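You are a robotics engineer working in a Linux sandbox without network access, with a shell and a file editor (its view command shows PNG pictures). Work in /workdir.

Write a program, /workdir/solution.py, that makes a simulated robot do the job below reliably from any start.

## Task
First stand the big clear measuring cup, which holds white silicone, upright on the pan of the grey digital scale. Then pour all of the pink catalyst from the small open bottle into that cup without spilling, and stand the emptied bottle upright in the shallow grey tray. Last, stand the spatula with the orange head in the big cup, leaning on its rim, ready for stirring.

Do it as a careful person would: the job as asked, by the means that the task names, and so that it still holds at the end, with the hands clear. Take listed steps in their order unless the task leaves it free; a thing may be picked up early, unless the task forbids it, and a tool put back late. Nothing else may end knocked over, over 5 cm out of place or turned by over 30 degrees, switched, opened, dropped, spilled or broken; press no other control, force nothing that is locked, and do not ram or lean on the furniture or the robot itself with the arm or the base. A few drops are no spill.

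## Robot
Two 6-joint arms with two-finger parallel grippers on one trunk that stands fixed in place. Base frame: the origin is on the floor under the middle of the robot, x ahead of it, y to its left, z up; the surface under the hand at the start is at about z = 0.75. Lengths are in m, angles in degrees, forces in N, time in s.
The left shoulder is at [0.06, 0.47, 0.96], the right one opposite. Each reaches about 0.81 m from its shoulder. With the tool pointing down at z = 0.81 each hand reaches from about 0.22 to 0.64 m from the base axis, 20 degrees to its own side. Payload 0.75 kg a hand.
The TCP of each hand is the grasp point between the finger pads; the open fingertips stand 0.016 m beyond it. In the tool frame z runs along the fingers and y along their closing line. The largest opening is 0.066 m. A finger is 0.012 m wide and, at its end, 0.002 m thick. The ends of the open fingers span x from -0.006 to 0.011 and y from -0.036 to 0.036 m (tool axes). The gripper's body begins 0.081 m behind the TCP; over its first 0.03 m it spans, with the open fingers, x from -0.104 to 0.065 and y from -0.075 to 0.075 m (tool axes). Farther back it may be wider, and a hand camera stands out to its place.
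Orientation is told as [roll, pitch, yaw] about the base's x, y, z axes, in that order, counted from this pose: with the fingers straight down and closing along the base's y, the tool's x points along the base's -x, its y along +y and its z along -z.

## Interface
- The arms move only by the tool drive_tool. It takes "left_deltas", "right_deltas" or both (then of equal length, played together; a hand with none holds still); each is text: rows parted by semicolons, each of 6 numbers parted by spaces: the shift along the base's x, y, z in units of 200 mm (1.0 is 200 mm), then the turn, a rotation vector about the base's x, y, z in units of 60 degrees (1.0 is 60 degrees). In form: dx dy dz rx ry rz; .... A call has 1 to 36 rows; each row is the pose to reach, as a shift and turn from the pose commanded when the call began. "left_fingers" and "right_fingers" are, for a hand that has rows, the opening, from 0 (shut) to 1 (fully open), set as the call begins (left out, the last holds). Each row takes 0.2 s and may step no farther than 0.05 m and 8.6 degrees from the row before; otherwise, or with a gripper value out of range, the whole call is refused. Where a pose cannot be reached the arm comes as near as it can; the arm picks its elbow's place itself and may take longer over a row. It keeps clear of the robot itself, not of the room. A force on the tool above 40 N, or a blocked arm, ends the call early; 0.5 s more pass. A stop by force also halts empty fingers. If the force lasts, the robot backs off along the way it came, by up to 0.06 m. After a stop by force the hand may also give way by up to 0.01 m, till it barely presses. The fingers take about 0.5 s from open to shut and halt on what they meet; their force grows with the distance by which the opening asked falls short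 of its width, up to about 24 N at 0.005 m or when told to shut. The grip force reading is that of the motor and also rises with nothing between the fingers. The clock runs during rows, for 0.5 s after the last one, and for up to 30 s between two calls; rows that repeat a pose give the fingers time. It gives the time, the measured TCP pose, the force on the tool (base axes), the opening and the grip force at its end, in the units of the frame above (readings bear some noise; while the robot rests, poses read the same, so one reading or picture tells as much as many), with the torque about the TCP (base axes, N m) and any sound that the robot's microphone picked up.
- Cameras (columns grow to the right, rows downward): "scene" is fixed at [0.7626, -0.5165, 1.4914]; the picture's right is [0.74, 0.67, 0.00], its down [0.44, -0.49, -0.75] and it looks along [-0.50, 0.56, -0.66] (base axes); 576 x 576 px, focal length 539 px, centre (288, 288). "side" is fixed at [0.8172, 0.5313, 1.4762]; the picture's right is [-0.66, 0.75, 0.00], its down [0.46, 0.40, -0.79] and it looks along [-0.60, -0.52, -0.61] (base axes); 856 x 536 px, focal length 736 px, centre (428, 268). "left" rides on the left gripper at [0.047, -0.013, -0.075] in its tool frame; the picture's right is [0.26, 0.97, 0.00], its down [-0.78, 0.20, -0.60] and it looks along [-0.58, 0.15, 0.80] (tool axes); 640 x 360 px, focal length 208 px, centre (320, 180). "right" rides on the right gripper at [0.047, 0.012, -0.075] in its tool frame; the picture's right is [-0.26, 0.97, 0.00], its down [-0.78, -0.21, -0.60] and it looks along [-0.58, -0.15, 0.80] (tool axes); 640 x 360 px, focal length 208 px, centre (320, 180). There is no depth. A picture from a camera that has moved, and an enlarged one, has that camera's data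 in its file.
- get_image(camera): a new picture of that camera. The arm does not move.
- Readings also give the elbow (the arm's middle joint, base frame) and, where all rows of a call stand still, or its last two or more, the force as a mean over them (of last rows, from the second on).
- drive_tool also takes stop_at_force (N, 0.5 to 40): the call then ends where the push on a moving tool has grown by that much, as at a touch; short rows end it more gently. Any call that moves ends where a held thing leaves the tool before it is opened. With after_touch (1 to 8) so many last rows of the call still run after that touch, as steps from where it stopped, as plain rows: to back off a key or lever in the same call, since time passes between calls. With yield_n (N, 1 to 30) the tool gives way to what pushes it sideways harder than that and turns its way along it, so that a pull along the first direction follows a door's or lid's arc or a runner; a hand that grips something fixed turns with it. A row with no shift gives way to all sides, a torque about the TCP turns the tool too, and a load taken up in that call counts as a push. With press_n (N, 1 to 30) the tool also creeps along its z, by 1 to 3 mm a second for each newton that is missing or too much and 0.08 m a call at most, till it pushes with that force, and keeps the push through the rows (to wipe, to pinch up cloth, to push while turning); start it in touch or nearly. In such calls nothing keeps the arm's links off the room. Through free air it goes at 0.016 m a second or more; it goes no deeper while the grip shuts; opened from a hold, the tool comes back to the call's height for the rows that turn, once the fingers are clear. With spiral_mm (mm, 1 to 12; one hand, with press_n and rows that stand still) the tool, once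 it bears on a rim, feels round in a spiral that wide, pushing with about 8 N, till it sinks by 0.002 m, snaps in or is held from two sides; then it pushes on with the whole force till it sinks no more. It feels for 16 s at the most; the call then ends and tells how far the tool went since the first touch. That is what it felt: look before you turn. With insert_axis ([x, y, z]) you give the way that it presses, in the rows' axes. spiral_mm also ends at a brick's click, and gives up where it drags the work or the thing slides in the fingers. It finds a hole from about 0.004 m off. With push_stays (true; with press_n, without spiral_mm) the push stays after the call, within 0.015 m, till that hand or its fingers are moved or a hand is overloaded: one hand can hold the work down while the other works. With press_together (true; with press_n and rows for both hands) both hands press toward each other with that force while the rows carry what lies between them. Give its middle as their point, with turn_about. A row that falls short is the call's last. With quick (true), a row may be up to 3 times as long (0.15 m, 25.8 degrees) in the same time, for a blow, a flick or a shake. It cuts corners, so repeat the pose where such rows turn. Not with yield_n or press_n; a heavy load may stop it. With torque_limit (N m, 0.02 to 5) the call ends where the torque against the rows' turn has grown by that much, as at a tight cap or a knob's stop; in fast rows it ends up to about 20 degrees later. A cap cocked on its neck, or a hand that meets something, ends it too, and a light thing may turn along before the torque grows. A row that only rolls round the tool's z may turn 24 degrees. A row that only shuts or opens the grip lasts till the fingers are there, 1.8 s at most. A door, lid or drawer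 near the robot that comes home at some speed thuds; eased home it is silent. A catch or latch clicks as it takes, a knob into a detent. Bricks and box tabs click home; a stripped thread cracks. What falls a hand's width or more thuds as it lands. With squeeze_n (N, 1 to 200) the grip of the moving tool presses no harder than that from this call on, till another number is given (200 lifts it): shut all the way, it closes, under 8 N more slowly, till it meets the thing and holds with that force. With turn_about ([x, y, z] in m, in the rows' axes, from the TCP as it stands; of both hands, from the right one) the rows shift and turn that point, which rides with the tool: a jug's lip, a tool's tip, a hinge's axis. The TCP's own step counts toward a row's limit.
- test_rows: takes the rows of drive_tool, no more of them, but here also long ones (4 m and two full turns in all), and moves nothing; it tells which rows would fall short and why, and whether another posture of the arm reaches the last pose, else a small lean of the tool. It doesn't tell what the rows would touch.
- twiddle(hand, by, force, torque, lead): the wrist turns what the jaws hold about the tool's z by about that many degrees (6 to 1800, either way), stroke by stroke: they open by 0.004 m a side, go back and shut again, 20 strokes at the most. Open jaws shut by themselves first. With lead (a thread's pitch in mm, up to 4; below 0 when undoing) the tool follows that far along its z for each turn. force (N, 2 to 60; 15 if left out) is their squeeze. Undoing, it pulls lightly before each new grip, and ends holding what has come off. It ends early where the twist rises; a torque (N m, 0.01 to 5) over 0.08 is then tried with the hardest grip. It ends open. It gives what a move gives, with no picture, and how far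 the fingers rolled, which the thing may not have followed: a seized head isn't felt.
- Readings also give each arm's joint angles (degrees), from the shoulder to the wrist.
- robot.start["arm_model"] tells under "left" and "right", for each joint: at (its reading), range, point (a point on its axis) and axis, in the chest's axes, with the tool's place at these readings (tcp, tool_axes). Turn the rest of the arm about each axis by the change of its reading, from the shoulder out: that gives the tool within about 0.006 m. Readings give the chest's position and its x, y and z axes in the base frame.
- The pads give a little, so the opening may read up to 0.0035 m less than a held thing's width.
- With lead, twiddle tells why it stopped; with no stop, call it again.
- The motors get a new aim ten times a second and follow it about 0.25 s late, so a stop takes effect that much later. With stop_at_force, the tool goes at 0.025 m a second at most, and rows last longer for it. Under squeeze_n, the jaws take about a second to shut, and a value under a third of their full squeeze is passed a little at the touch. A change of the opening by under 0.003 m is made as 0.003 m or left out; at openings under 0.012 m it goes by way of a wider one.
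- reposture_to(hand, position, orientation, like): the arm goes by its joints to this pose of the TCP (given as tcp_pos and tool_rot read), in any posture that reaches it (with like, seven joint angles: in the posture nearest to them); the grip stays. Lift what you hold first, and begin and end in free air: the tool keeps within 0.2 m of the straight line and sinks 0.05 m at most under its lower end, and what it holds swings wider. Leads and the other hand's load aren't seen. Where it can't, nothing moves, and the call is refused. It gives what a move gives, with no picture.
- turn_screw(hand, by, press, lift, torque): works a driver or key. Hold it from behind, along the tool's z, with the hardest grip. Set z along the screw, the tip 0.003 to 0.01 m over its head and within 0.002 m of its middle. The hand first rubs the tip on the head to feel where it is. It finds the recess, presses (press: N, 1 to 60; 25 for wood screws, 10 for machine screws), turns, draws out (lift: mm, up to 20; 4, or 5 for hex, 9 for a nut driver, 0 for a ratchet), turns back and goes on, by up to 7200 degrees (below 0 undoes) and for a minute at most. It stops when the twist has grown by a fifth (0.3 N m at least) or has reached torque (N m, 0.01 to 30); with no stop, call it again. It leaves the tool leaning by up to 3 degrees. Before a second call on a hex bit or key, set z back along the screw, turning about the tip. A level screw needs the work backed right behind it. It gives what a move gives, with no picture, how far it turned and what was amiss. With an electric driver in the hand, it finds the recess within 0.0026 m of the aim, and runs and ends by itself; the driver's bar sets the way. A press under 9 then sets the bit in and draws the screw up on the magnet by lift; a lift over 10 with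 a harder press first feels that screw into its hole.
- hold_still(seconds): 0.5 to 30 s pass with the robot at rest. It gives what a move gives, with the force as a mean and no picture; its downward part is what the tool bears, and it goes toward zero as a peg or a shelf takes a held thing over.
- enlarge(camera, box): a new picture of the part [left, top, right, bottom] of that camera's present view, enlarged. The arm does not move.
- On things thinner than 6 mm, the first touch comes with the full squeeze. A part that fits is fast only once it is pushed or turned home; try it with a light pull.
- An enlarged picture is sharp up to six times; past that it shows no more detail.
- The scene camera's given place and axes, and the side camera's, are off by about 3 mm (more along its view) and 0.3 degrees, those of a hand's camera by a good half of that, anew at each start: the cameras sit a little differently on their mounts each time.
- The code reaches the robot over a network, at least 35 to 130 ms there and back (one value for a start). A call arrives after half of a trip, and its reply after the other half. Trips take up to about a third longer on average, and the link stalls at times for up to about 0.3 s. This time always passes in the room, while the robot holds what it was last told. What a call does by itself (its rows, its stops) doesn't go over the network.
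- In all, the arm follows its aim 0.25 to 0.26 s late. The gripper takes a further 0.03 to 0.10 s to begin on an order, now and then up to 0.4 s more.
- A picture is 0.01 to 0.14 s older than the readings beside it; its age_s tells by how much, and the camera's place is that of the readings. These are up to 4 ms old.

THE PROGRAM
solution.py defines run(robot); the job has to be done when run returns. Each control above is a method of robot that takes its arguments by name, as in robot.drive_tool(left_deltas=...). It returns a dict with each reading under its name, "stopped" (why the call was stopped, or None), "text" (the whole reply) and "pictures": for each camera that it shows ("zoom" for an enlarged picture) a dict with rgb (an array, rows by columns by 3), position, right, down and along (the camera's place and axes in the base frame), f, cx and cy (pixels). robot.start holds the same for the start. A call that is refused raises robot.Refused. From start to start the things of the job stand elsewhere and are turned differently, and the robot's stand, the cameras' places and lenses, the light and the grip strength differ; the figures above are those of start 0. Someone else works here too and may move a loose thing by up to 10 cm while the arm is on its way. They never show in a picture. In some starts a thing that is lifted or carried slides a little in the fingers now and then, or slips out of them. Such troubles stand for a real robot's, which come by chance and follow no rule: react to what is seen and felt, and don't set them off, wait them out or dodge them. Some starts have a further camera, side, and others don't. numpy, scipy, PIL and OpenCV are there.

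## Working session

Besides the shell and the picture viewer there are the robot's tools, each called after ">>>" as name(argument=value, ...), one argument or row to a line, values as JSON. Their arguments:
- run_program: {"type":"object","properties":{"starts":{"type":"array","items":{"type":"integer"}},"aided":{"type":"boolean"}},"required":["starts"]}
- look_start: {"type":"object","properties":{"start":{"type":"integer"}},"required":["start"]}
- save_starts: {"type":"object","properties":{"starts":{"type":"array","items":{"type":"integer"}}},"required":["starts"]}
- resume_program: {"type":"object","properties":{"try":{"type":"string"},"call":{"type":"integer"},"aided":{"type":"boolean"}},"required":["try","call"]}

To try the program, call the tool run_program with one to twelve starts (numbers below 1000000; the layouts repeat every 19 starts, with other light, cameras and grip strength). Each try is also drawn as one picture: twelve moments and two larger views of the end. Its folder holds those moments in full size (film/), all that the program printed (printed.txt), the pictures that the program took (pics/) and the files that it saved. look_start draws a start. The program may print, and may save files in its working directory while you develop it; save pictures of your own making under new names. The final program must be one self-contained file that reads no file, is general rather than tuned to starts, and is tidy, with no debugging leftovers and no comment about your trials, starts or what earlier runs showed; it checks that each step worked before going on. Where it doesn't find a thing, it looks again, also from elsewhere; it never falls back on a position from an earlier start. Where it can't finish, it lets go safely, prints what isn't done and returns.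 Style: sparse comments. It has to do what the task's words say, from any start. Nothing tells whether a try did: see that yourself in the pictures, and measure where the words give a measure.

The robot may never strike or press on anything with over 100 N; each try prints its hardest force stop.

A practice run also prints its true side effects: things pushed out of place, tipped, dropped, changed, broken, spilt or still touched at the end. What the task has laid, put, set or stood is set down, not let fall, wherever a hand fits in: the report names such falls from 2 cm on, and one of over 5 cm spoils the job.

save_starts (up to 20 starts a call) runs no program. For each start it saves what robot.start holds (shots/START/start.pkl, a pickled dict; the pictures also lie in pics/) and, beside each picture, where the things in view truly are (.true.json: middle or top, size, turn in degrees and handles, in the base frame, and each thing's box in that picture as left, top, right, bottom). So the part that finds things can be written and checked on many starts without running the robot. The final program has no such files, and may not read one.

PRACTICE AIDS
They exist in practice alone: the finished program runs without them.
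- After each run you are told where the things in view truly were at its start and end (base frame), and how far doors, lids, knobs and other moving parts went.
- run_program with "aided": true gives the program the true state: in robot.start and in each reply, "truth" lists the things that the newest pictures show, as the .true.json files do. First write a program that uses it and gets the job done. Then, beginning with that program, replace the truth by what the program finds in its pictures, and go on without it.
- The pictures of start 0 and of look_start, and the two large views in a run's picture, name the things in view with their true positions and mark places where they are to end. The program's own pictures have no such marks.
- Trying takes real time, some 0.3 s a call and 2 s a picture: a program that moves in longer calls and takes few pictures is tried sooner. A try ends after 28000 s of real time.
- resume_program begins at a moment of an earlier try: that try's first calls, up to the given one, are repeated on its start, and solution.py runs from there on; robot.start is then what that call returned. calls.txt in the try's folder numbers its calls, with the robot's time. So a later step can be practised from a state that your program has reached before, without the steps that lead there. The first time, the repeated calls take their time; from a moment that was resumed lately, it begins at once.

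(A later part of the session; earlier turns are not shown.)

```bash
cd /workdir; cat src/a_head.py src/b_vision.py
```

```text
"""Cup onto the scale, catalyst into the cup, bottle into the tray, spatula into the cup."""
from collections import namedtuple
from copy import copy

import cv2
import numpy as np
from scipy import ndimage
from scipy.spatial.transform import Rotation

X, Y, Z = np.eye(3)
FINGERS_DOWN = np.diag([-1.0, 1.0, -1.0])
FINGERTIP, WRIST = 0.016, 0.2
TABLE = 0.75

CUP_HEIGHT, CUP_RIM, CUP_FOOT, SILICONE = 0.122, 0.0475, 0.037, 0.046
BOTTLE_HEIGHT, BOTTLE_RADIUS, MOUTH_RADIUS = 0.108, 0.0225, 0.009
PAN_HEIGHT, PAN_HALF = 0.025, 0.068
TRAY_LENGTH, TRAY_WIDTH, TRAY_HEIGHT, TRAY_FLOOR = 0.18, 0.11, 0.022, 0.003
SPATULA_LENGTH, HEAD_LENGTH = 0.22, 0.08

Pose = namedtuple("Pose", "p R")


class Mishap(Exception):
    """Something went wrong that another attempt may put right."""


def turn(axis, degrees):
    return Rotation.from_rotvec(np.radians(degrees) * np.asarray(axis, float)).as_matrix()


def unit(v):
    return v / np.linalg.norm(v)


def flat(v):
    return np.array([v[0], v[1], 0.0])


def apart(a, b):
    return np.hypot(a[0] - b[0], a[1] - b[1])


def bearing(v):
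    return np.degrees(np.arctan2(v[1], v[0]))


def wrap(degrees):
    return (degrees + 180) % 360 - 180


def angle_between(a, b):
    return np.degrees(np.arccos(np.clip(unit(a) @ unit(b), -1, 1)))


# ---------------------------------------------------------------- shapes

PINK, ORANGE, TEAL, CREAM, SLATE, TINTED, RIDGE, HIDDEN = range(8)


class Sketch:
    """Edges and colour probes of a thing, in its own frame (origin under its middle)."""

    def __init__(self):
        self.edges, self.probes = [], []

    def curve(self, points, weight, one_sided=False):
        """A one-sided curve is seen only from the right of the way it runs."""
        points = np.asarray(points, float)
        steps = np.diff(points, axis=0)
        steps /= np.linalg.norm(steps, axis=1, keepdims=True)
        share = np.full(len(steps), weight / len(steps))
        self.edges.append(np.c_[(points[1:] + points[:-1]) / 2, steps, share, one_sided * np.cross(steps, Z)])

    def line(self, start, end, weight, count=8):
        self.curve(np.linspace(start, end, count + 1), weight)

    def arc(self, radius, z, weight, half=180, count=48):
        self.curve(ring(radius, z, np.linspace(-half, half, count + 1)), weight)

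    def colour(self, layer, points, weight):
        points = np.asarray(points, float)
        self.probes.append(np.c_[points, np.tile([layer, weight / len(points)], (len(points), 1))])

    def done(self):
        self.edges = np.vstack(self.edges).astype(np.float32)
        self.probes = np.vstack(self.probes).astype(np.float32)
        return self


def ring(radius, z, degrees=np.arange(0, 360, 45)):
    a = np.radians(degrees)
    return np.c_[radius * np.cos(a), radius * np.sin(a), np.full(len(a), z)]


def rectangle(length, width, corner, z):
    points = []
    for k, (sx, sy) in enumerate([(1, 1), (-1, 1), (-1, -1), (1, -1)]):
        middle = [sx * (length / 2 - corner), sy * (width / 2 - corner), 0]
        points += list(middle + ring(corner, z, 90 * k + np.array([0, 30, 60, 90])))
    points = np.array(points + points[:1])
    along = np.r_[0, np.cumsum(np.linalg.norm(np.diff(points, axis=0), axis=1))]
    return np.array([np.interp(np.linspace(0, along[-1], 65), along, c) for c in points.T]).T


def patch(xs, ys, z):
    return [(x, y, z) for x in xs for y in ys]


def cup_radius(z):
    return CUP_FOOT + 0.0085 * z / CUP_HEIGHT


def outline_angle(radius, distance):
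    return np.degrees(np.arccos(min(radius / max(distance, 1e-6), 1)))


def cup_sketch(distance, mixed=False):
    """Round things are sketched as seen from their +x side, this far from their axis."""
    s = Sketch()
    s.arc(CUP_RIM, CUP_HEIGHT - 0.0015, 0.6 if mixed else 0.45)
    if distance > 0.15:
        half = outline_angle(CUP_FOOT, distance)
        s.arc(CUP_FOOT, 0, 0.13, half - 10, 14)
        for side in (-half, half):
            s.line(*(ring(cup_radius(z), z, [side])[0] for z in (0.005, 0.1)), 0.06)
    layer, level = (PINK, SILICONE + 0.012) if mixed else (CREAM, SILICONE)
    if not mixed:
        s.arc(cup_radius(level) - 0.0005, level, 0.3, count=36)
    s.colour(layer, np.r_[ring(0.012, level), ring(0.028, level)], 0.3)
    s.colour(layer, ring(0.06, level, [60, 90, 120, -60, -90, -120]), -0.3)
    if mixed:
        s.colour(layer, ring(0.036, level, np.arange(0, 360, 20)), 0.15)
        s.colour(layer, ring(0.046, level, np.arange(80, 281, 20)), -0.15)
    return s.done()


def bottle_sketch(distance, filled=True):
    s = Sketch()
    half = outline_angle(BOTTLE_RADIUS, distance)
    s.arc(BOTTLE_RADIUS - 0.0005, 0.0005, 0.25, half - 10, 16)
    s.arc(0.0125, 0.092, 0.2, count=20)
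    for side in (-half, half):
        s.line(*(ring(BOTTLE_RADIUS, z, [side])[0] for z in (0.004, 0.07)), 0.225, 14)
        s.line(*(ring(MOUTH_RADIUS, z, [side])[0] for z in (0.095, 0.107)), 0.05, 4)
    liquid = np.vstack([ring(0.019, z, [-50, 0, 50]) for z in (0.005, 0.02, 0.035)] + [ring(0.012, 0.05)])
    s.colour(PINK, liquid, 0.5 * filled)
    s.colour(PINK, patch([0], [-0.036, 0.036], 0.05) + patch([0], [-0.036, 0.036], 0.02)
             + patch([0.032], [-0.012, 0.012], 0), -0.5 * filled)
    return s.done()


def scale_sketch(_):
    """The origin is under the middle of the pan; the keys lie toward -x."""
    s = Sketch()
    s.curve(rectangle(0.137, 0.14, 0.02, PAN_HEIGHT), 0.6)
    s.curve(rectangle(0.185, 0.145, 0.022, 0.02) - 0.022 * X, 0.3)
    for y in (-0.047, 0.047):
        s.curve(ring(0.008, 0.022, np.linspace(0, 360, 9)) + [-0.091, y, 0], 0.05)
    s.colour(SLATE, patch([-0.055, 0, 0.055], [-0.055, 0, 0.055], PAN_HEIGHT), 0.5)
    s.colour(SLATE, patch([-0.09, 0.11], [-0.02, 0.02], 0.02) + patch([0], [-0.11, 0.11], 0.02), -0.5)
    return s.done()


def tray_sketch(_):
    s = Sketch()
    rim = rectangle(TRAY_LENGTH - 0.002, TRAY_WIDTH - 0.002, 0.008, TRAY_HEIGHT)
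    s.curve(rim, 0.7)
    s.curve(rectangle(TRAY_LENGTH, TRAY_WIDTH, 0.009, 0), 0.5, one_sided=True)
    s.curve(rectangle(TRAY_LENGTH - 0.005, TRAY_WIDTH - 0.005, 0.007, TRAY_FLOOR)[::-1], 0.3, one_sided=True)
    s.colour(RIDGE, rim[1:], 0.5)
    s.colour(TINTED, patch([-0.06, 0, 0.06], [-0.025, 0.025], TRAY_FLOOR), -0.5)
    return s.done()


def spatula_sketch(_):
    """The head lies toward +x."""
    s = Sketch()
    tip, neck, z = SPATULA_LENGTH / 2, SPATULA_LENGTH / 2 - HEAD_LENGTH, 0.005
    for side in (-1, 1):
        s.line([-tip, side * 0.0075, z], [neck, side * 0.0075, z], 0.22, 16)
        s.line([neck, side * 0.007, z], [neck + 0.02, side * 0.017, z], 0.06, 3)
        s.line([neck + 0.02, side * 0.017, z], [tip, side * 0.017, z], 0.12, 8)
    s.line([tip, -0.013, z], [tip, 0.013, z], 0.12, 5)
    s.line([-tip, -0.005, z], [-tip, 0.005, z], 0.04, 2)
    s.line([neck, -0.005, z], [neck, 0.005, z], 0.04, 2)
    s.colour(ORANGE, patch(np.linspace(neck + 0.02, tip - 0.006, 5), [-0.009, 0.009], z), 0.5)
    s.colour(TEAL, patch(np.linspace(0.006 - tip, neck - 0.006, 10), [0], z), 0.5)
    return s.done()


def handle_sketch(_):
    """The spatula on end; the origin is at the tip of its head."""
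    s = Sketch()
    for side in (-0.0065, 0.0065):
        s.line([0, side, HEAD_LENGTH + 0.02], [0, side, SPATULA_LENGTH], 0.2, 14)
    s.colour(TEAL, np.linspace(HEAD_LENGTH + 0.005, SPATULA_LENGTH - 0.004, 20)[:, None] * Z, 0.8)
    s.colour(TEAL, np.array([[0.006], [0.012]]) * Z + SPATULA_LENGTH * Z, -0.2)
    return s.done()


Thing = namedtuple("Thing", "name sketch turns size height enough")
CUP = Thing("cup", cup_sketch, 0, 0.09, CUP_HEIGHT, 0.42)
MIXTURE = Thing("cup with catalyst", lambda distance: cup_sketch(distance, mixed=True), 0, 0.09, CUP_HEIGHT, 0.42)
BOTTLE = Thing("bottle", bottle_sketch, 0, 0.075, BOTTLE_HEIGHT, 0.6)
BARE_BOTTLE = Thing("empty bottle", lambda distance: bottle_sketch(distance, filled=False), 0, 0.075, BOTTLE_HEIGHT, 0.4)
SCALE = Thing("scale", scale_sketch, 360, 0.15, PAN_HEIGHT, 0.8)
TRAY = Thing("tray", tray_sketch, 180, 0.125, TRAY_HEIGHT, 0.65)
SPATULA = Thing("spatula", spatula_sketch, 360, 0.135, 0.008, 1.2)
HANDLE = Thing("spatula handle", handle_sketch, 0, 0.135, SPATULA_LENGTH, 0.6)


# ---------------------------------------------------------------- pictures

def ramp(x, low, high):
    return np.clip((x - low) / (high - low), 0, 1)


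class View:
    """A picture turned into maps of edge direction and colour, with its camera."""

    def __init__(self, picture):
        self.eye = np.array(picture["position"], float)
        self.axes = np.array([picture[k] for k in ("right", "down", "along")], float)
        self.f, self.centre = picture["f"], np.array([picture["cx"], picture["cy"]])
        self.rgb = np.asarray(picture["rgb"])
        self.size = np.array(self.rgb.shape[1::-1])
        lab = cv2.GaussianBlur(self.white_balanced_lab(), (0, 0), 0.7)
        self.colours = self.colour_maps(lab)
        self.edges = self.edge_maps(lab) * (1 - self.colours[..., HIDDEN, None])
        self.blurred = {}

    def white_balanced_lab(self):
        rgb = self.rgb.astype(np.float32) / 255
        top, low = rgb.max(2), rgb.min(2)
        pale = (top - low < 0.2 * top) & (top < 0.99) & (top > 0.35)
        if pale.sum() > 100:
            pale &= top >= np.percentile(top[pale], 40)
            rgb = np.clip(0.8 * rgb / np.median(rgb[pale], axis=0), 0, 1)
        return cv2.cvtColor(rgb.astype(np.float32), cv2.COLOR_RGB2Lab)

    @staticmethod
    def colour_maps(lab):
        light, a, b = np.moveaxis(lab, 2, 0)
        chroma, hue = np.hypot(a, b), np.degrees(np.arctan2(b, a))

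        def near(middle, width):
            return ramp(np.abs(wrap(hue - middle)), width + 8, width)

        dark = ((light < 36) & (chroma < 8)).astype(np.uint8)
        dark = cv2.morphologyEx(dark, cv2.MORPH_OPEN, np.ones((7, 7), np.uint8))
        ridge = cv2.morphologyEx(light, cv2.MORPH_TOPHAT, np.ones((7, 7), np.uint8))
        return np.dstack([
            near(30, 11) * ramp(chroma, 6, 16),
            near(57, 7) * ramp(chroma, 22, 34),
            near(-150, 14) * ramp(chroma, 4, 10),
            near(92, 30) * ramp(b, 1.5, 5) * ramp(chroma, 16, 12) * ramp(light, 55, 65),
            near(-98, 22) * ramp(chroma, 2.5, 5) * ramp(chroma, 16, 12) * ramp(light, 76, 68),
            ramp(chroma, 5, 9),
            ramp(ridge, 1.5, 6),
            cv2.dilate(dark, np.ones((7, 7), np.uint8)),
        ]).astype(np.float32)

    @staticmethod
    def edge_maps(lab):
        """Twice the edge's direction as a vector, whose length saturates above the grain."""
        gx = cv2.Sobel(lab, cv2.CV_32F, 1, 0, scale=0.125)
        gy = cv2.Sobel(lab, cv2.CV_32F, 0, 1, scale=0.125)
        xx, yy, xy = (gx * gx).sum(2), (gy * gy).sum(2), (gx * gy).sum(2)
        grain = max(5 * np.percentile(xx + yy, 35), 0.3)
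        return np.dstack([xx - yy, 2 * xy]) / (xx + yy + grain)[..., None]

    def project(self, points):
        q = (points - self.eye) @ self.axes.T
        return self.centre + self.f * q[..., :2] / np.maximum(q[..., 2:], 1e-3)

    def pixels(self, metres, point):
        return metres * self.f / max((point - self.eye) @ self.axes[2], 0.03)

    def sample(self, blur, points):
        """Edge and colour maps at points given in the camera's axes."""
        blur = round(2 ** (round(2 * np.log2(max(blur, 0.7))) / 2), 1)
        if blur not in self.blurred:
            self.blurred[blur] = cv2.GaussianBlur(np.dstack([self.edges, self.colours]), (0, 0), blur)
        depth = np.maximum(points[..., 2], 1e-3)
        u, v = (np.float32(self.centre[k] - 0.5 + self.f * points[..., k] / depth) for k in (0, 1))
        return cv2.remap(self.blurred[blur], u, v, cv2.INTER_LINEAR)

    def match(self, thing, ps, Rs, blur, sketch):
        """How well the thing fits the picture in each of these poses."""
        if not thing.turns:
            local = np.einsum("kji,kj->ki", Rs, self.eye - ps)
            Rs = Rs @ Rotation.from_euler("z", np.arctan2(local[:, 1:2], local[:, :1])).as_matrix()
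        M = np.float32(self.axes @ Rs).transpose(0, 2, 1)
        origin = np.float32((ps - self.eye) @ self.axes.T)[:, None]
        points, along = sketch.edges[:, :3] @ M + origin, sketch.edges[:, 3:6] @ M
        du, dv = (along[..., k] * points[..., 2] - points[..., k] * along[..., 2] for k in (0, 1))
        maps = self.sample(blur, points)
        fit = (maps[..., 0] * (dv * dv - du * du) - maps[..., 1] * 2 * du * dv) / (du * du + dv * dv + 1e-12)
        if sketch.edges[:, 7:].any():
            fit *= ((sketch.edges[:, 7:] @ M) * points).sum(2) <= 0
        maps = self.sample(blur, sketch.probes[:, :3] @ M + origin)
        colours = maps[:, np.arange(len(sketch.probes)), 2 + sketch.probes[:, 3].astype(int)]
        return fit @ sketch.edges[:, 6] * max(blur / 2, 1) ** 0.5 + colours @ sketch.probes[:, 4]

    def sketch(self, thing, pose):
        return thing.sketch(np.linalg.norm((pose.R.T @ (self.eye - pose.p))[:2]))

    def share_seen(self, thing, pose):
        edges = self.sketch(thing, pose).edges
        uv = self.project(pose.p + edges[:, :3] @ pose.R.T).astype(int)
        inside = np.all((uv >= 0) & (uv < self.size), axis=1)
        clear = 1 - self.colours[uv[inside, 1], uv[inside, 0], HIDDEN]
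        return clear @ edges[inside, 6] / edges[:, 6].sum()

    def search(self, thing, floor, keep=3):
        """The likeliest poses of the thing anywhere on the table."""
        step = 0.012 if thing.turns else 0.006
        xs, ys = np.meshgrid(np.arange(0.18, 0.76, step), np.arange(-0.6, 0.6, step))
        ps = np.c_[xs.ravel(), ys.ravel(), floor(thing, xs.ravel(), ys.ravel())]
        middle = self.eye + self.axes[2] * (TABLE - self.eye[2]) / self.axes[2, 2]
        sketch, blur = thing.sketch(0.5), self.pixels(0.45 * step, middle)
        turns = [turn(Z, yaw) for yaw in np.arange(0, max(thing.turns, 1), 10)]
        scores = np.array([self.match(thing, ps, np.tile(R, (len(ps), 1, 1)), blur, sketch) for R in turns])
        best = scores.max(0).reshape(xs.shape)
        peaks = np.flatnonzero(best == ndimage.maximum_filter(best, int(0.05 / step)))
        peaks = peaks[np.argsort(-best.ravel()[peaks])[:keep]]
        return [Pose(ps[k], turns[scores[:, k].argmax()]) for k in peaks]

    def fit(self, thing, guess, shift, twist, pivot=None, tries=300):
        """The best pose near the guess, and its score.

        shift (m) and twist (degrees) say how far off it may be along and about each base axis.
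        """
        rng = np.random.default_rng(0)
        spread = np.r_[np.ones(3) * shift, np.radians(np.ones(3) * twist)]
        pivot = guess.p if pivot is None else pivot
        sketch = self.sketch(thing, guess)
        middle = guess.p + guess.R[:, 2] * thing.height / 2
        reach = spread[:3].max() + spread[3:].max() * max(np.linalg.norm(middle - pivot), 0.05)
        finest = np.clip(self.pixels(0.0006, middle), 1, 2)

        def poses(samples):
            turns = Rotation.from_rotvec(samples[:, 3:] * spread[3:]).as_matrix()
            return pivot + turns @ (guess.p - pivot) + samples[:, :3] * spread[:3], turns @ guess.R

        def scores(samples, blur):
            return self.match(thing, *poses(samples), blur, sketch) - 0.015 * (samples ** 2).sum(1)

        def narrow_down(coarsest, first):
            mean, root = np.zeros(6), np.eye(6)
            for k, blur in enumerate([*np.geomspace(coarsest, finest, 11), finest, finest, finest]):
                samples = mean + rng.standard_normal((tries if k else first, 6)) @ root.T
                elite = samples[np.argsort(-scores(samples, blur))[:tries // 10]]
                mean = elite.mean(0)
                root = np.linalg.cholesky(1.2 * np.cov(elite.T) + 0.15 * root @ root.T + 1e-7 * np.eye(6))
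            return mean

        results = np.array([narrow_down(np.clip(self.pixels(share * reach, middle), 1.5, limit), count * tries)
                            for share, limit, count in ((0.4, 11, 4), (0.2, 6, 8), (0.1, 3, 16))])
        ps, Rs = poses(results[[scores(results, finest).argmax()]])
        pose = Pose(ps[0], Rs[0])
        return pose, self.match(thing, ps, Rs, finest, sketch)[0] / max(self.share_seen(thing, pose), 0.65)

    def fit_on_table(self, thing, guess):
        return self.fit(thing, guess, [0.014, 0.014, 0], [0, 0, 5 if thing.turns else 0], tries=120)

    def share_of(self, layer, points):
        return self.sample(1, ((points - self.eye) @ self.axes.T)[None])[0, :, 2 + layer].mean()


def take_view(robot, camera):
    return View(robot.get_image(camera=camera)["pictures"][camera])


class RoomCameras:
    def __init__(self, robot):
        self.robot = robot
        self.names = [name for name in ("scene", "side") if name in robot.start["pictures"]]

    def close_up(self, name, view, thing, pose):
        middle = pose.p + Z * thing.height / 2
        half = min(view.pixels(thing.size + 0.015, middle), view.size.min() / 2)
        u, v = np.clip(view.project(middle), half, view.size - half)
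        box = [int(u - half), int(v - half), int(u + half), int(v + half)]
        return View(self.robot.enlarge(camera=name, box=box)["pictures"]["zoom"])

    def find(self, thing, floor):
        """Ranks the likely places in the whole pictures, then checks the best ones enlarged."""
        views = {name: take_view(self.robot, name) for name in self.names}
        ranked = []
        for guess in [guess for view in views.values() for guess in view.search(thing, floor)]:
            if all(apart(guess.p, pose.p) > 0.015 for _, pose in ranked):
                fits = sorted((view.fit_on_table(thing, guess) for view in views.values()), key=lambda fit: -fit[1])
                ranked.append((fits[0][1] + 0.5 * sum(score for _, score in fits[1:]), fits[0][0]))
        for _, guess in sorted(ranked, key=lambda entry: -entry[0])[:2]:
            fits = [self.close_up(name, view, thing, guess).fit_on_table(thing, guess)
                    for name, view in views.items() if view.share_seen(thing, guess) > 0.35]
            poses = [pose for pose, score in sorted(fits, key=lambda fit: -fit[1]) if score > thing.enough]
            if poses:
                return Pose(np.mean([pose.p for pose in poses if apart(pose.p, poses[0].p) < 0.025], 0), poses[0].R)
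        return None
```

```bash
cd /workdir; cat src/c_arm.py
```

```text
# ---------------------------------------------------------------- arms

UP = np.array([0, 0, 1.0, 0, 0])
ROLL_LIMIT = 174


def stance(p, pitch, roll):
    """The tool stays in the arm's upright plane: pitch 90 points down, roll turns about the fingers."""
    return np.r_[p, pitch, roll]


class Hand:
    """Where a hand truly is: its readings, corrected by what its camera sees of known things."""

    def __init__(self, robot, side):
        self.robot, self.side = robot, side
        self.shoulder = np.add(robot.start["chest position"], robot.start["arm_model"][side]["point"][1])
        # Errors of the six joints, of the arm's place in the room and of the camera's place on the hand.
        self.errors = np.zeros(12)
        self.doubt = np.diag(np.r_[np.radians([1, 1, 1, 3, 2.5, 3.5]), [0.003] * 3, [0.002] * 3] ** 2)
        self.read(robot.start)

    def heading(self, p):
        return bearing(p[:3] - self.shoulder)

    def outward(self, p):
        return unit(flat(p[:3] - self.shoulder))

    def leftward(self, p):
        return np.cross(Z, self.outward(p))

    def read(self, reply):
        p = np.array(reply[self.side + "_tcp_pos"], float)
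        R = Rotation.from_euler("xyz", reply[self.side + "_tool_rot"], degrees=True).as_matrix() @ FINGERS_DOWN
        self.reading = Pose(p, R)
        self.width = reply[self.side + "_gripper_width"]
        self.joints = [float(q) for q in reply[self.side + "_joint angles"]]
        across, wrist = self.leftward(p), p - WRIST * R[:, 2]
        axes = np.array([Z, across, across, turn(across, -self.joints[5]) @ R[:, 2], across, R[:, 2]])
        pivots = np.array([self.shoulder, self.shoulder, reply[self.side + "_elbow"], wrist, wrist, wrist])
        self.effects = np.block([[np.cross(axes, p - pivots).T, np.eye(3), R], [axes.T, np.zeros((3, 6))]])
        self.reckon()

    def reckon(self):
        error = self.effects[:, :9] @ self.errors[:9]
        self.p, self.R = self.reading.p + error[:3], Rotation.from_rotvec(error[3:]).as_matrix() @ self.reading.R

    def aim(self, view):
        """The hand camera's view, seen from its corrected place."""
        change, view = self.R @ self.reading.R.T, copy(view)
        view.eye = self.p + change @ (view.eye - self.reading.p) + self.R @ self.errors[9:]
        view.axes = view.axes @ change.T
        return view

    def learn(self, thing, seen, known, trusted):
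        """A Kalman step from a thing that stands upright at a known place."""
        middle = seen.p + seen.R[:, 2] * thing.height / 2
        miss = np.r_[known.p + Z * thing.height / 2 - middle, np.cross(seen.R[:, 2], Z)[:2],
                     np.radians(wrap(bearing(known.R[:, 0]) - bearing(seen.R[:, 0])))]
        effects = self.effects + np.r_[np.cross(self.effects[3:].T, middle - self.p).T, np.zeros((3, 12))]
        expected = effects @ self.doubt @ effects.T
        noise = np.r_[0.003, 0.003, 0.003, np.radians([1.5, 1.5, 1.5 if thing.turns else 1e3])] ** 2
        if not trusted or (miss ** 2 / (np.diag(expected) + noise))[[0, 1, 5]].sum() > 12:
            noise[[0, 1, 5]] = 1e3
        gain = self.doubt @ effects.T @ np.linalg.inv(expected + np.diag(noise))
        self.errors += gain @ miss
        self.doubt -= gain @ effects @ self.doubt
        self.reckon()

    def fit(self, view, thing, guess):
        variance = np.diag(self.effects @ self.doubt @ self.effects.T)
        shift = np.sqrt(variance[:3] + np.array([0.008, 0.008, 0.003]) ** 2)
        pose, score = self.aim(view).fit(thing, guess, shift, np.degrees(np.sqrt(variance[3:])) + 0.5, pivot=self.p)
        return pose if score > thing.enough else None

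    def sight(self, thing, guess, learn=False, trusted=True, view=None):
        """The standing thing near the guess, or None."""
        view = view or take_view(self.robot, self.side)
        pose = self.fit(view, thing, guess)
        if pose and learn:
            self.learn(thing, pose, guess, trusted)
            pose = self.fit(view, thing, Pose(flat(pose.p + guess.p) / 2 + guess.p[2] * Z, guess.R))
        if pose is None:
            return None
        return Pose(pose.p + (pose.R[:, 2] - Z) * thing.height * 0.7, turn(Z, bearing(pose.R[:, 0])))

    def held(self, thing, guess):
        """The pose of a held thing in the tool's axes, or None."""
        view = self.aim(take_view(self.robot, self.side))
        pose, score = view.fit(thing, Pose(self.p + self.R @ guess.p, self.R @ guess.R), 0.005, 5, pivot=self.p)
        return Pose(self.R.T @ (pose.p - self.p), self.R.T @ pose.R) if score > thing.enough else None


class Arm(Hand):
    """The joints are soft, so what is commanded is the wanted stance plus an offset that is learnt on the way."""

    def __init__(self, robot, side):
        super().__init__(robot, side)
        self.inward = -np.sign(self.shoulder[1])
        self.lose_track()

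    def at(self, radius, heading, z):
        return flat(self.shoulder) + turn(Z, heading) @ X * radius + z * Z

    def frame(self, s):
        return turn(Z, self.heading(s)) @ turn(Y, s[3] - 90) @ FINGERS_DOWN @ turn(Z, s[4])

    def bringing(self, point, place, pitch, roll):
        """The stance that brings a point given in the tool's axes to this place."""
        s = stance(place, pitch, roll)
        for _ in range(6):
            s[:3] = place - self.frame(s) @ point
        return s

    def lose_track(self):
        """After a stop the commanded pose is known only roughly, until the next swing."""
        p, R = self.reading
        pitch = np.degrees(np.arctan2(-R[2, 2], R[:, 2] @ self.outward(p)))
        rolled = self.frame(stance(p, pitch, 0)).T @ R
        self.command = stance(p, pitch, np.clip(bearing(rolled[:, 0]), -ROLL_LIMIT, ROLL_LIMIT))
        self.wanted = np.r_[self.p, self.command[3:]]
        self.offset = self.command - self.wanted

    def call(self, control, **arguments):
        try:
            reply = control(**arguments)
        except self.robot.Refused as refusal:
            raise Mishap(f"the {self.side} arm refused a move: {refusal}")
        self.read(reply)
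        if reply["stopped"] or "out of reach" in reply["text"]:
            self.lose_track()
            raise Mishap(reply["stopped"] or f"the {self.side} hand fell short")

    def send(self, commands, **options):
        for k in range(0, len(commands), 36):
            part, back = commands[k:k + 36], self.frame(self.command).T
            rows = [np.r_[(s[:3] - self.command[:3]) / 0.2,
                          Rotation.from_matrix(self.frame(s) @ back).as_rotvec(degrees=True) / 60] for s in part]
            text = "; ".join(" ".join(f"{value:.6f}" for value in row) for row in rows)
            self.call(self.robot.drive_tool, **{self.side + "_deltas": text}, **options)
            self.command = part[-1]

    @staticmethod
    def feasible(s):
        """Keeps a command within the wrist's roll and off the robot's own deck."""
        nearest = np.interp(s[2], [0.815, 0.865, 0.9], [0.255 + 0.03 * np.cos(np.radians(s[3])), 0.2, 0])
        return np.r_[max(s[0], nearest), s[1:4], np.clip(s[4], -ROLL_LIMIT, ROLL_LIMIT)]

    def swing(self, s):
        """Goes by the joints, with the forearm unrolled, which a straight wrist does not upset."""
        command = self.feasible(s + self.offset)
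        angles = Rotation.from_matrix(self.frame(command) @ FINGERS_DOWN.T).as_euler("xyz", degrees=True)
        self.call(self.robot.reposture_to, hand=self.side, position=command[:3].tolist(), orientation=angles.tolist(),
                  like=[*self.joints[:4], 0.0, 0.0, float(command[4] * self.inward)])
        self.wanted, self.command = s.copy(), command

    def go(self, s, pace=1.0):
        """Moves smoothly, on a path that is straight in radius, heading and height."""
        ends = self.command, self.feasible(s + self.offset)
        a, b = (np.r_[apart(c, self.shoulder), self.heading(c), c[2:]] for c in ends)
        length = np.linalg.norm([b[0] - a[0], b[2] - a[2], np.radians(b[1] - a[1]) * max(a[0], b[0])])
        turning = abs(b[1] - a[1]) + np.linalg.norm(b[3:] - a[3:])
        shares = np.linspace(0, 1, int(max(length / 0.025, turning / 5) / pace) + 3)[1:]
        path = a + np.outer(shares ** 2 * (3 - 2 * shares), b - a)
        self.wanted = s.copy()
        self.send([self.feasible(stance(self.at(*c[:3]), *c[3:])) for c in path])

    def shortfall(self):
        twist = Rotation.from_matrix(self.frame(self.wanted) @ self.R.T).as_rotvec(degrees=True)
        level = self.R[:, 2] * [1, 1, 0.1]
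        return np.r_[self.wanted[:3] - self.p, twist @ self.leftward(self.p), twist @ level / (self.R[:, 2] @ level)]

    def correct(self, gain=1.0):
        limit = np.array([0.04, 0.04, 0.05, 10, 12])
        self.offset = np.clip(self.offset + gain * self.shortfall(), 0.02 * UP - limit, 0.02 * UP + limit)

    def settle(self, s, pace=1.0, within=0.003):
        if not np.allclose(s, self.wanted):
            self.go(s, pace)
        for _ in range(3):
            if np.all(np.abs(self.shortfall()) < within * np.array([1, 1, 1, 600, 600])):
                return
            self.correct()
            self.go(s, pace)

    def touch_down(self, s, margin=0.018):
        """Comes down on the stance from above and goes on in short steps until the hand is borne."""
        self.go(s + (margin + 0.008) * UP, 0.5)
        self.offset[2] -= max(self.p[2] - self.wanted[2], 0)
        self.go(s + margin * UP, 0.5)
        heights = [self.p[2]]
        while self.p[2] > s[2] - 0.02:
            self.go(self.wanted - 0.004 * UP)
            heights.append(self.p[2])
            if len(heights) > 2 and heights[-3] - heights[-1] < 0.0035:
                return self.p[2] - s[2]
        raise Mishap("nothing was there to rest on")

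    def rise(self, z, pace=1.0):
        if self.wanted[2] < z:
            self.settle(self.wanted + (z - self.wanted[2]) * UP, pace, within=0.015)

    def overhead(self, s):
        radius = np.clip(apart(s, self.shoulder), 0.22, 0.46 + 0.2 * np.cos(np.radians(s[3])))
        return stance(self.at(radius, self.heading(s), max(1.06, s[2])), *s[3:])

    def withdraw(self):
        self.rise(0.91)
        self.settle(self.overhead(self.wanted), within=0.05)

    def travel(self, s, within=0.008):
        """Goes up, across above all that stands on the table, and down."""
        self.withdraw()
        self.offset = 0.003 * UP
        self.swing(self.overhead(s))
        self.correct()
        self.settle(s, within=within)

    def park(self):
        self.travel(stance(self.at(0.24, 10 * self.inward, 1.08), 90, 0), 0.05)

    def fingers(self, opening):
        self.send([self.command] * 4, **{self.side + "_fingers": opening})

    def look_around(self, thing, floor):
        for radius, heading in ((0.25, 35), (0.25, 0), (0.3, 60), (0.45, 45), (0.45, 10)):
            self.travel(stance(self.at(radius, heading * self.inward, 1.08), 90, 0), 0.05)
            view = take_view(self.robot, self.side)
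            for guess in self.aim(view).search(thing, floor):
                pose = self.sight(thing, guess, learn=True, trusted=False, view=view)
                if pose:
                    return Pose(flat(pose.p) + guess.p[2] * Z, pose.R)
        return None
```

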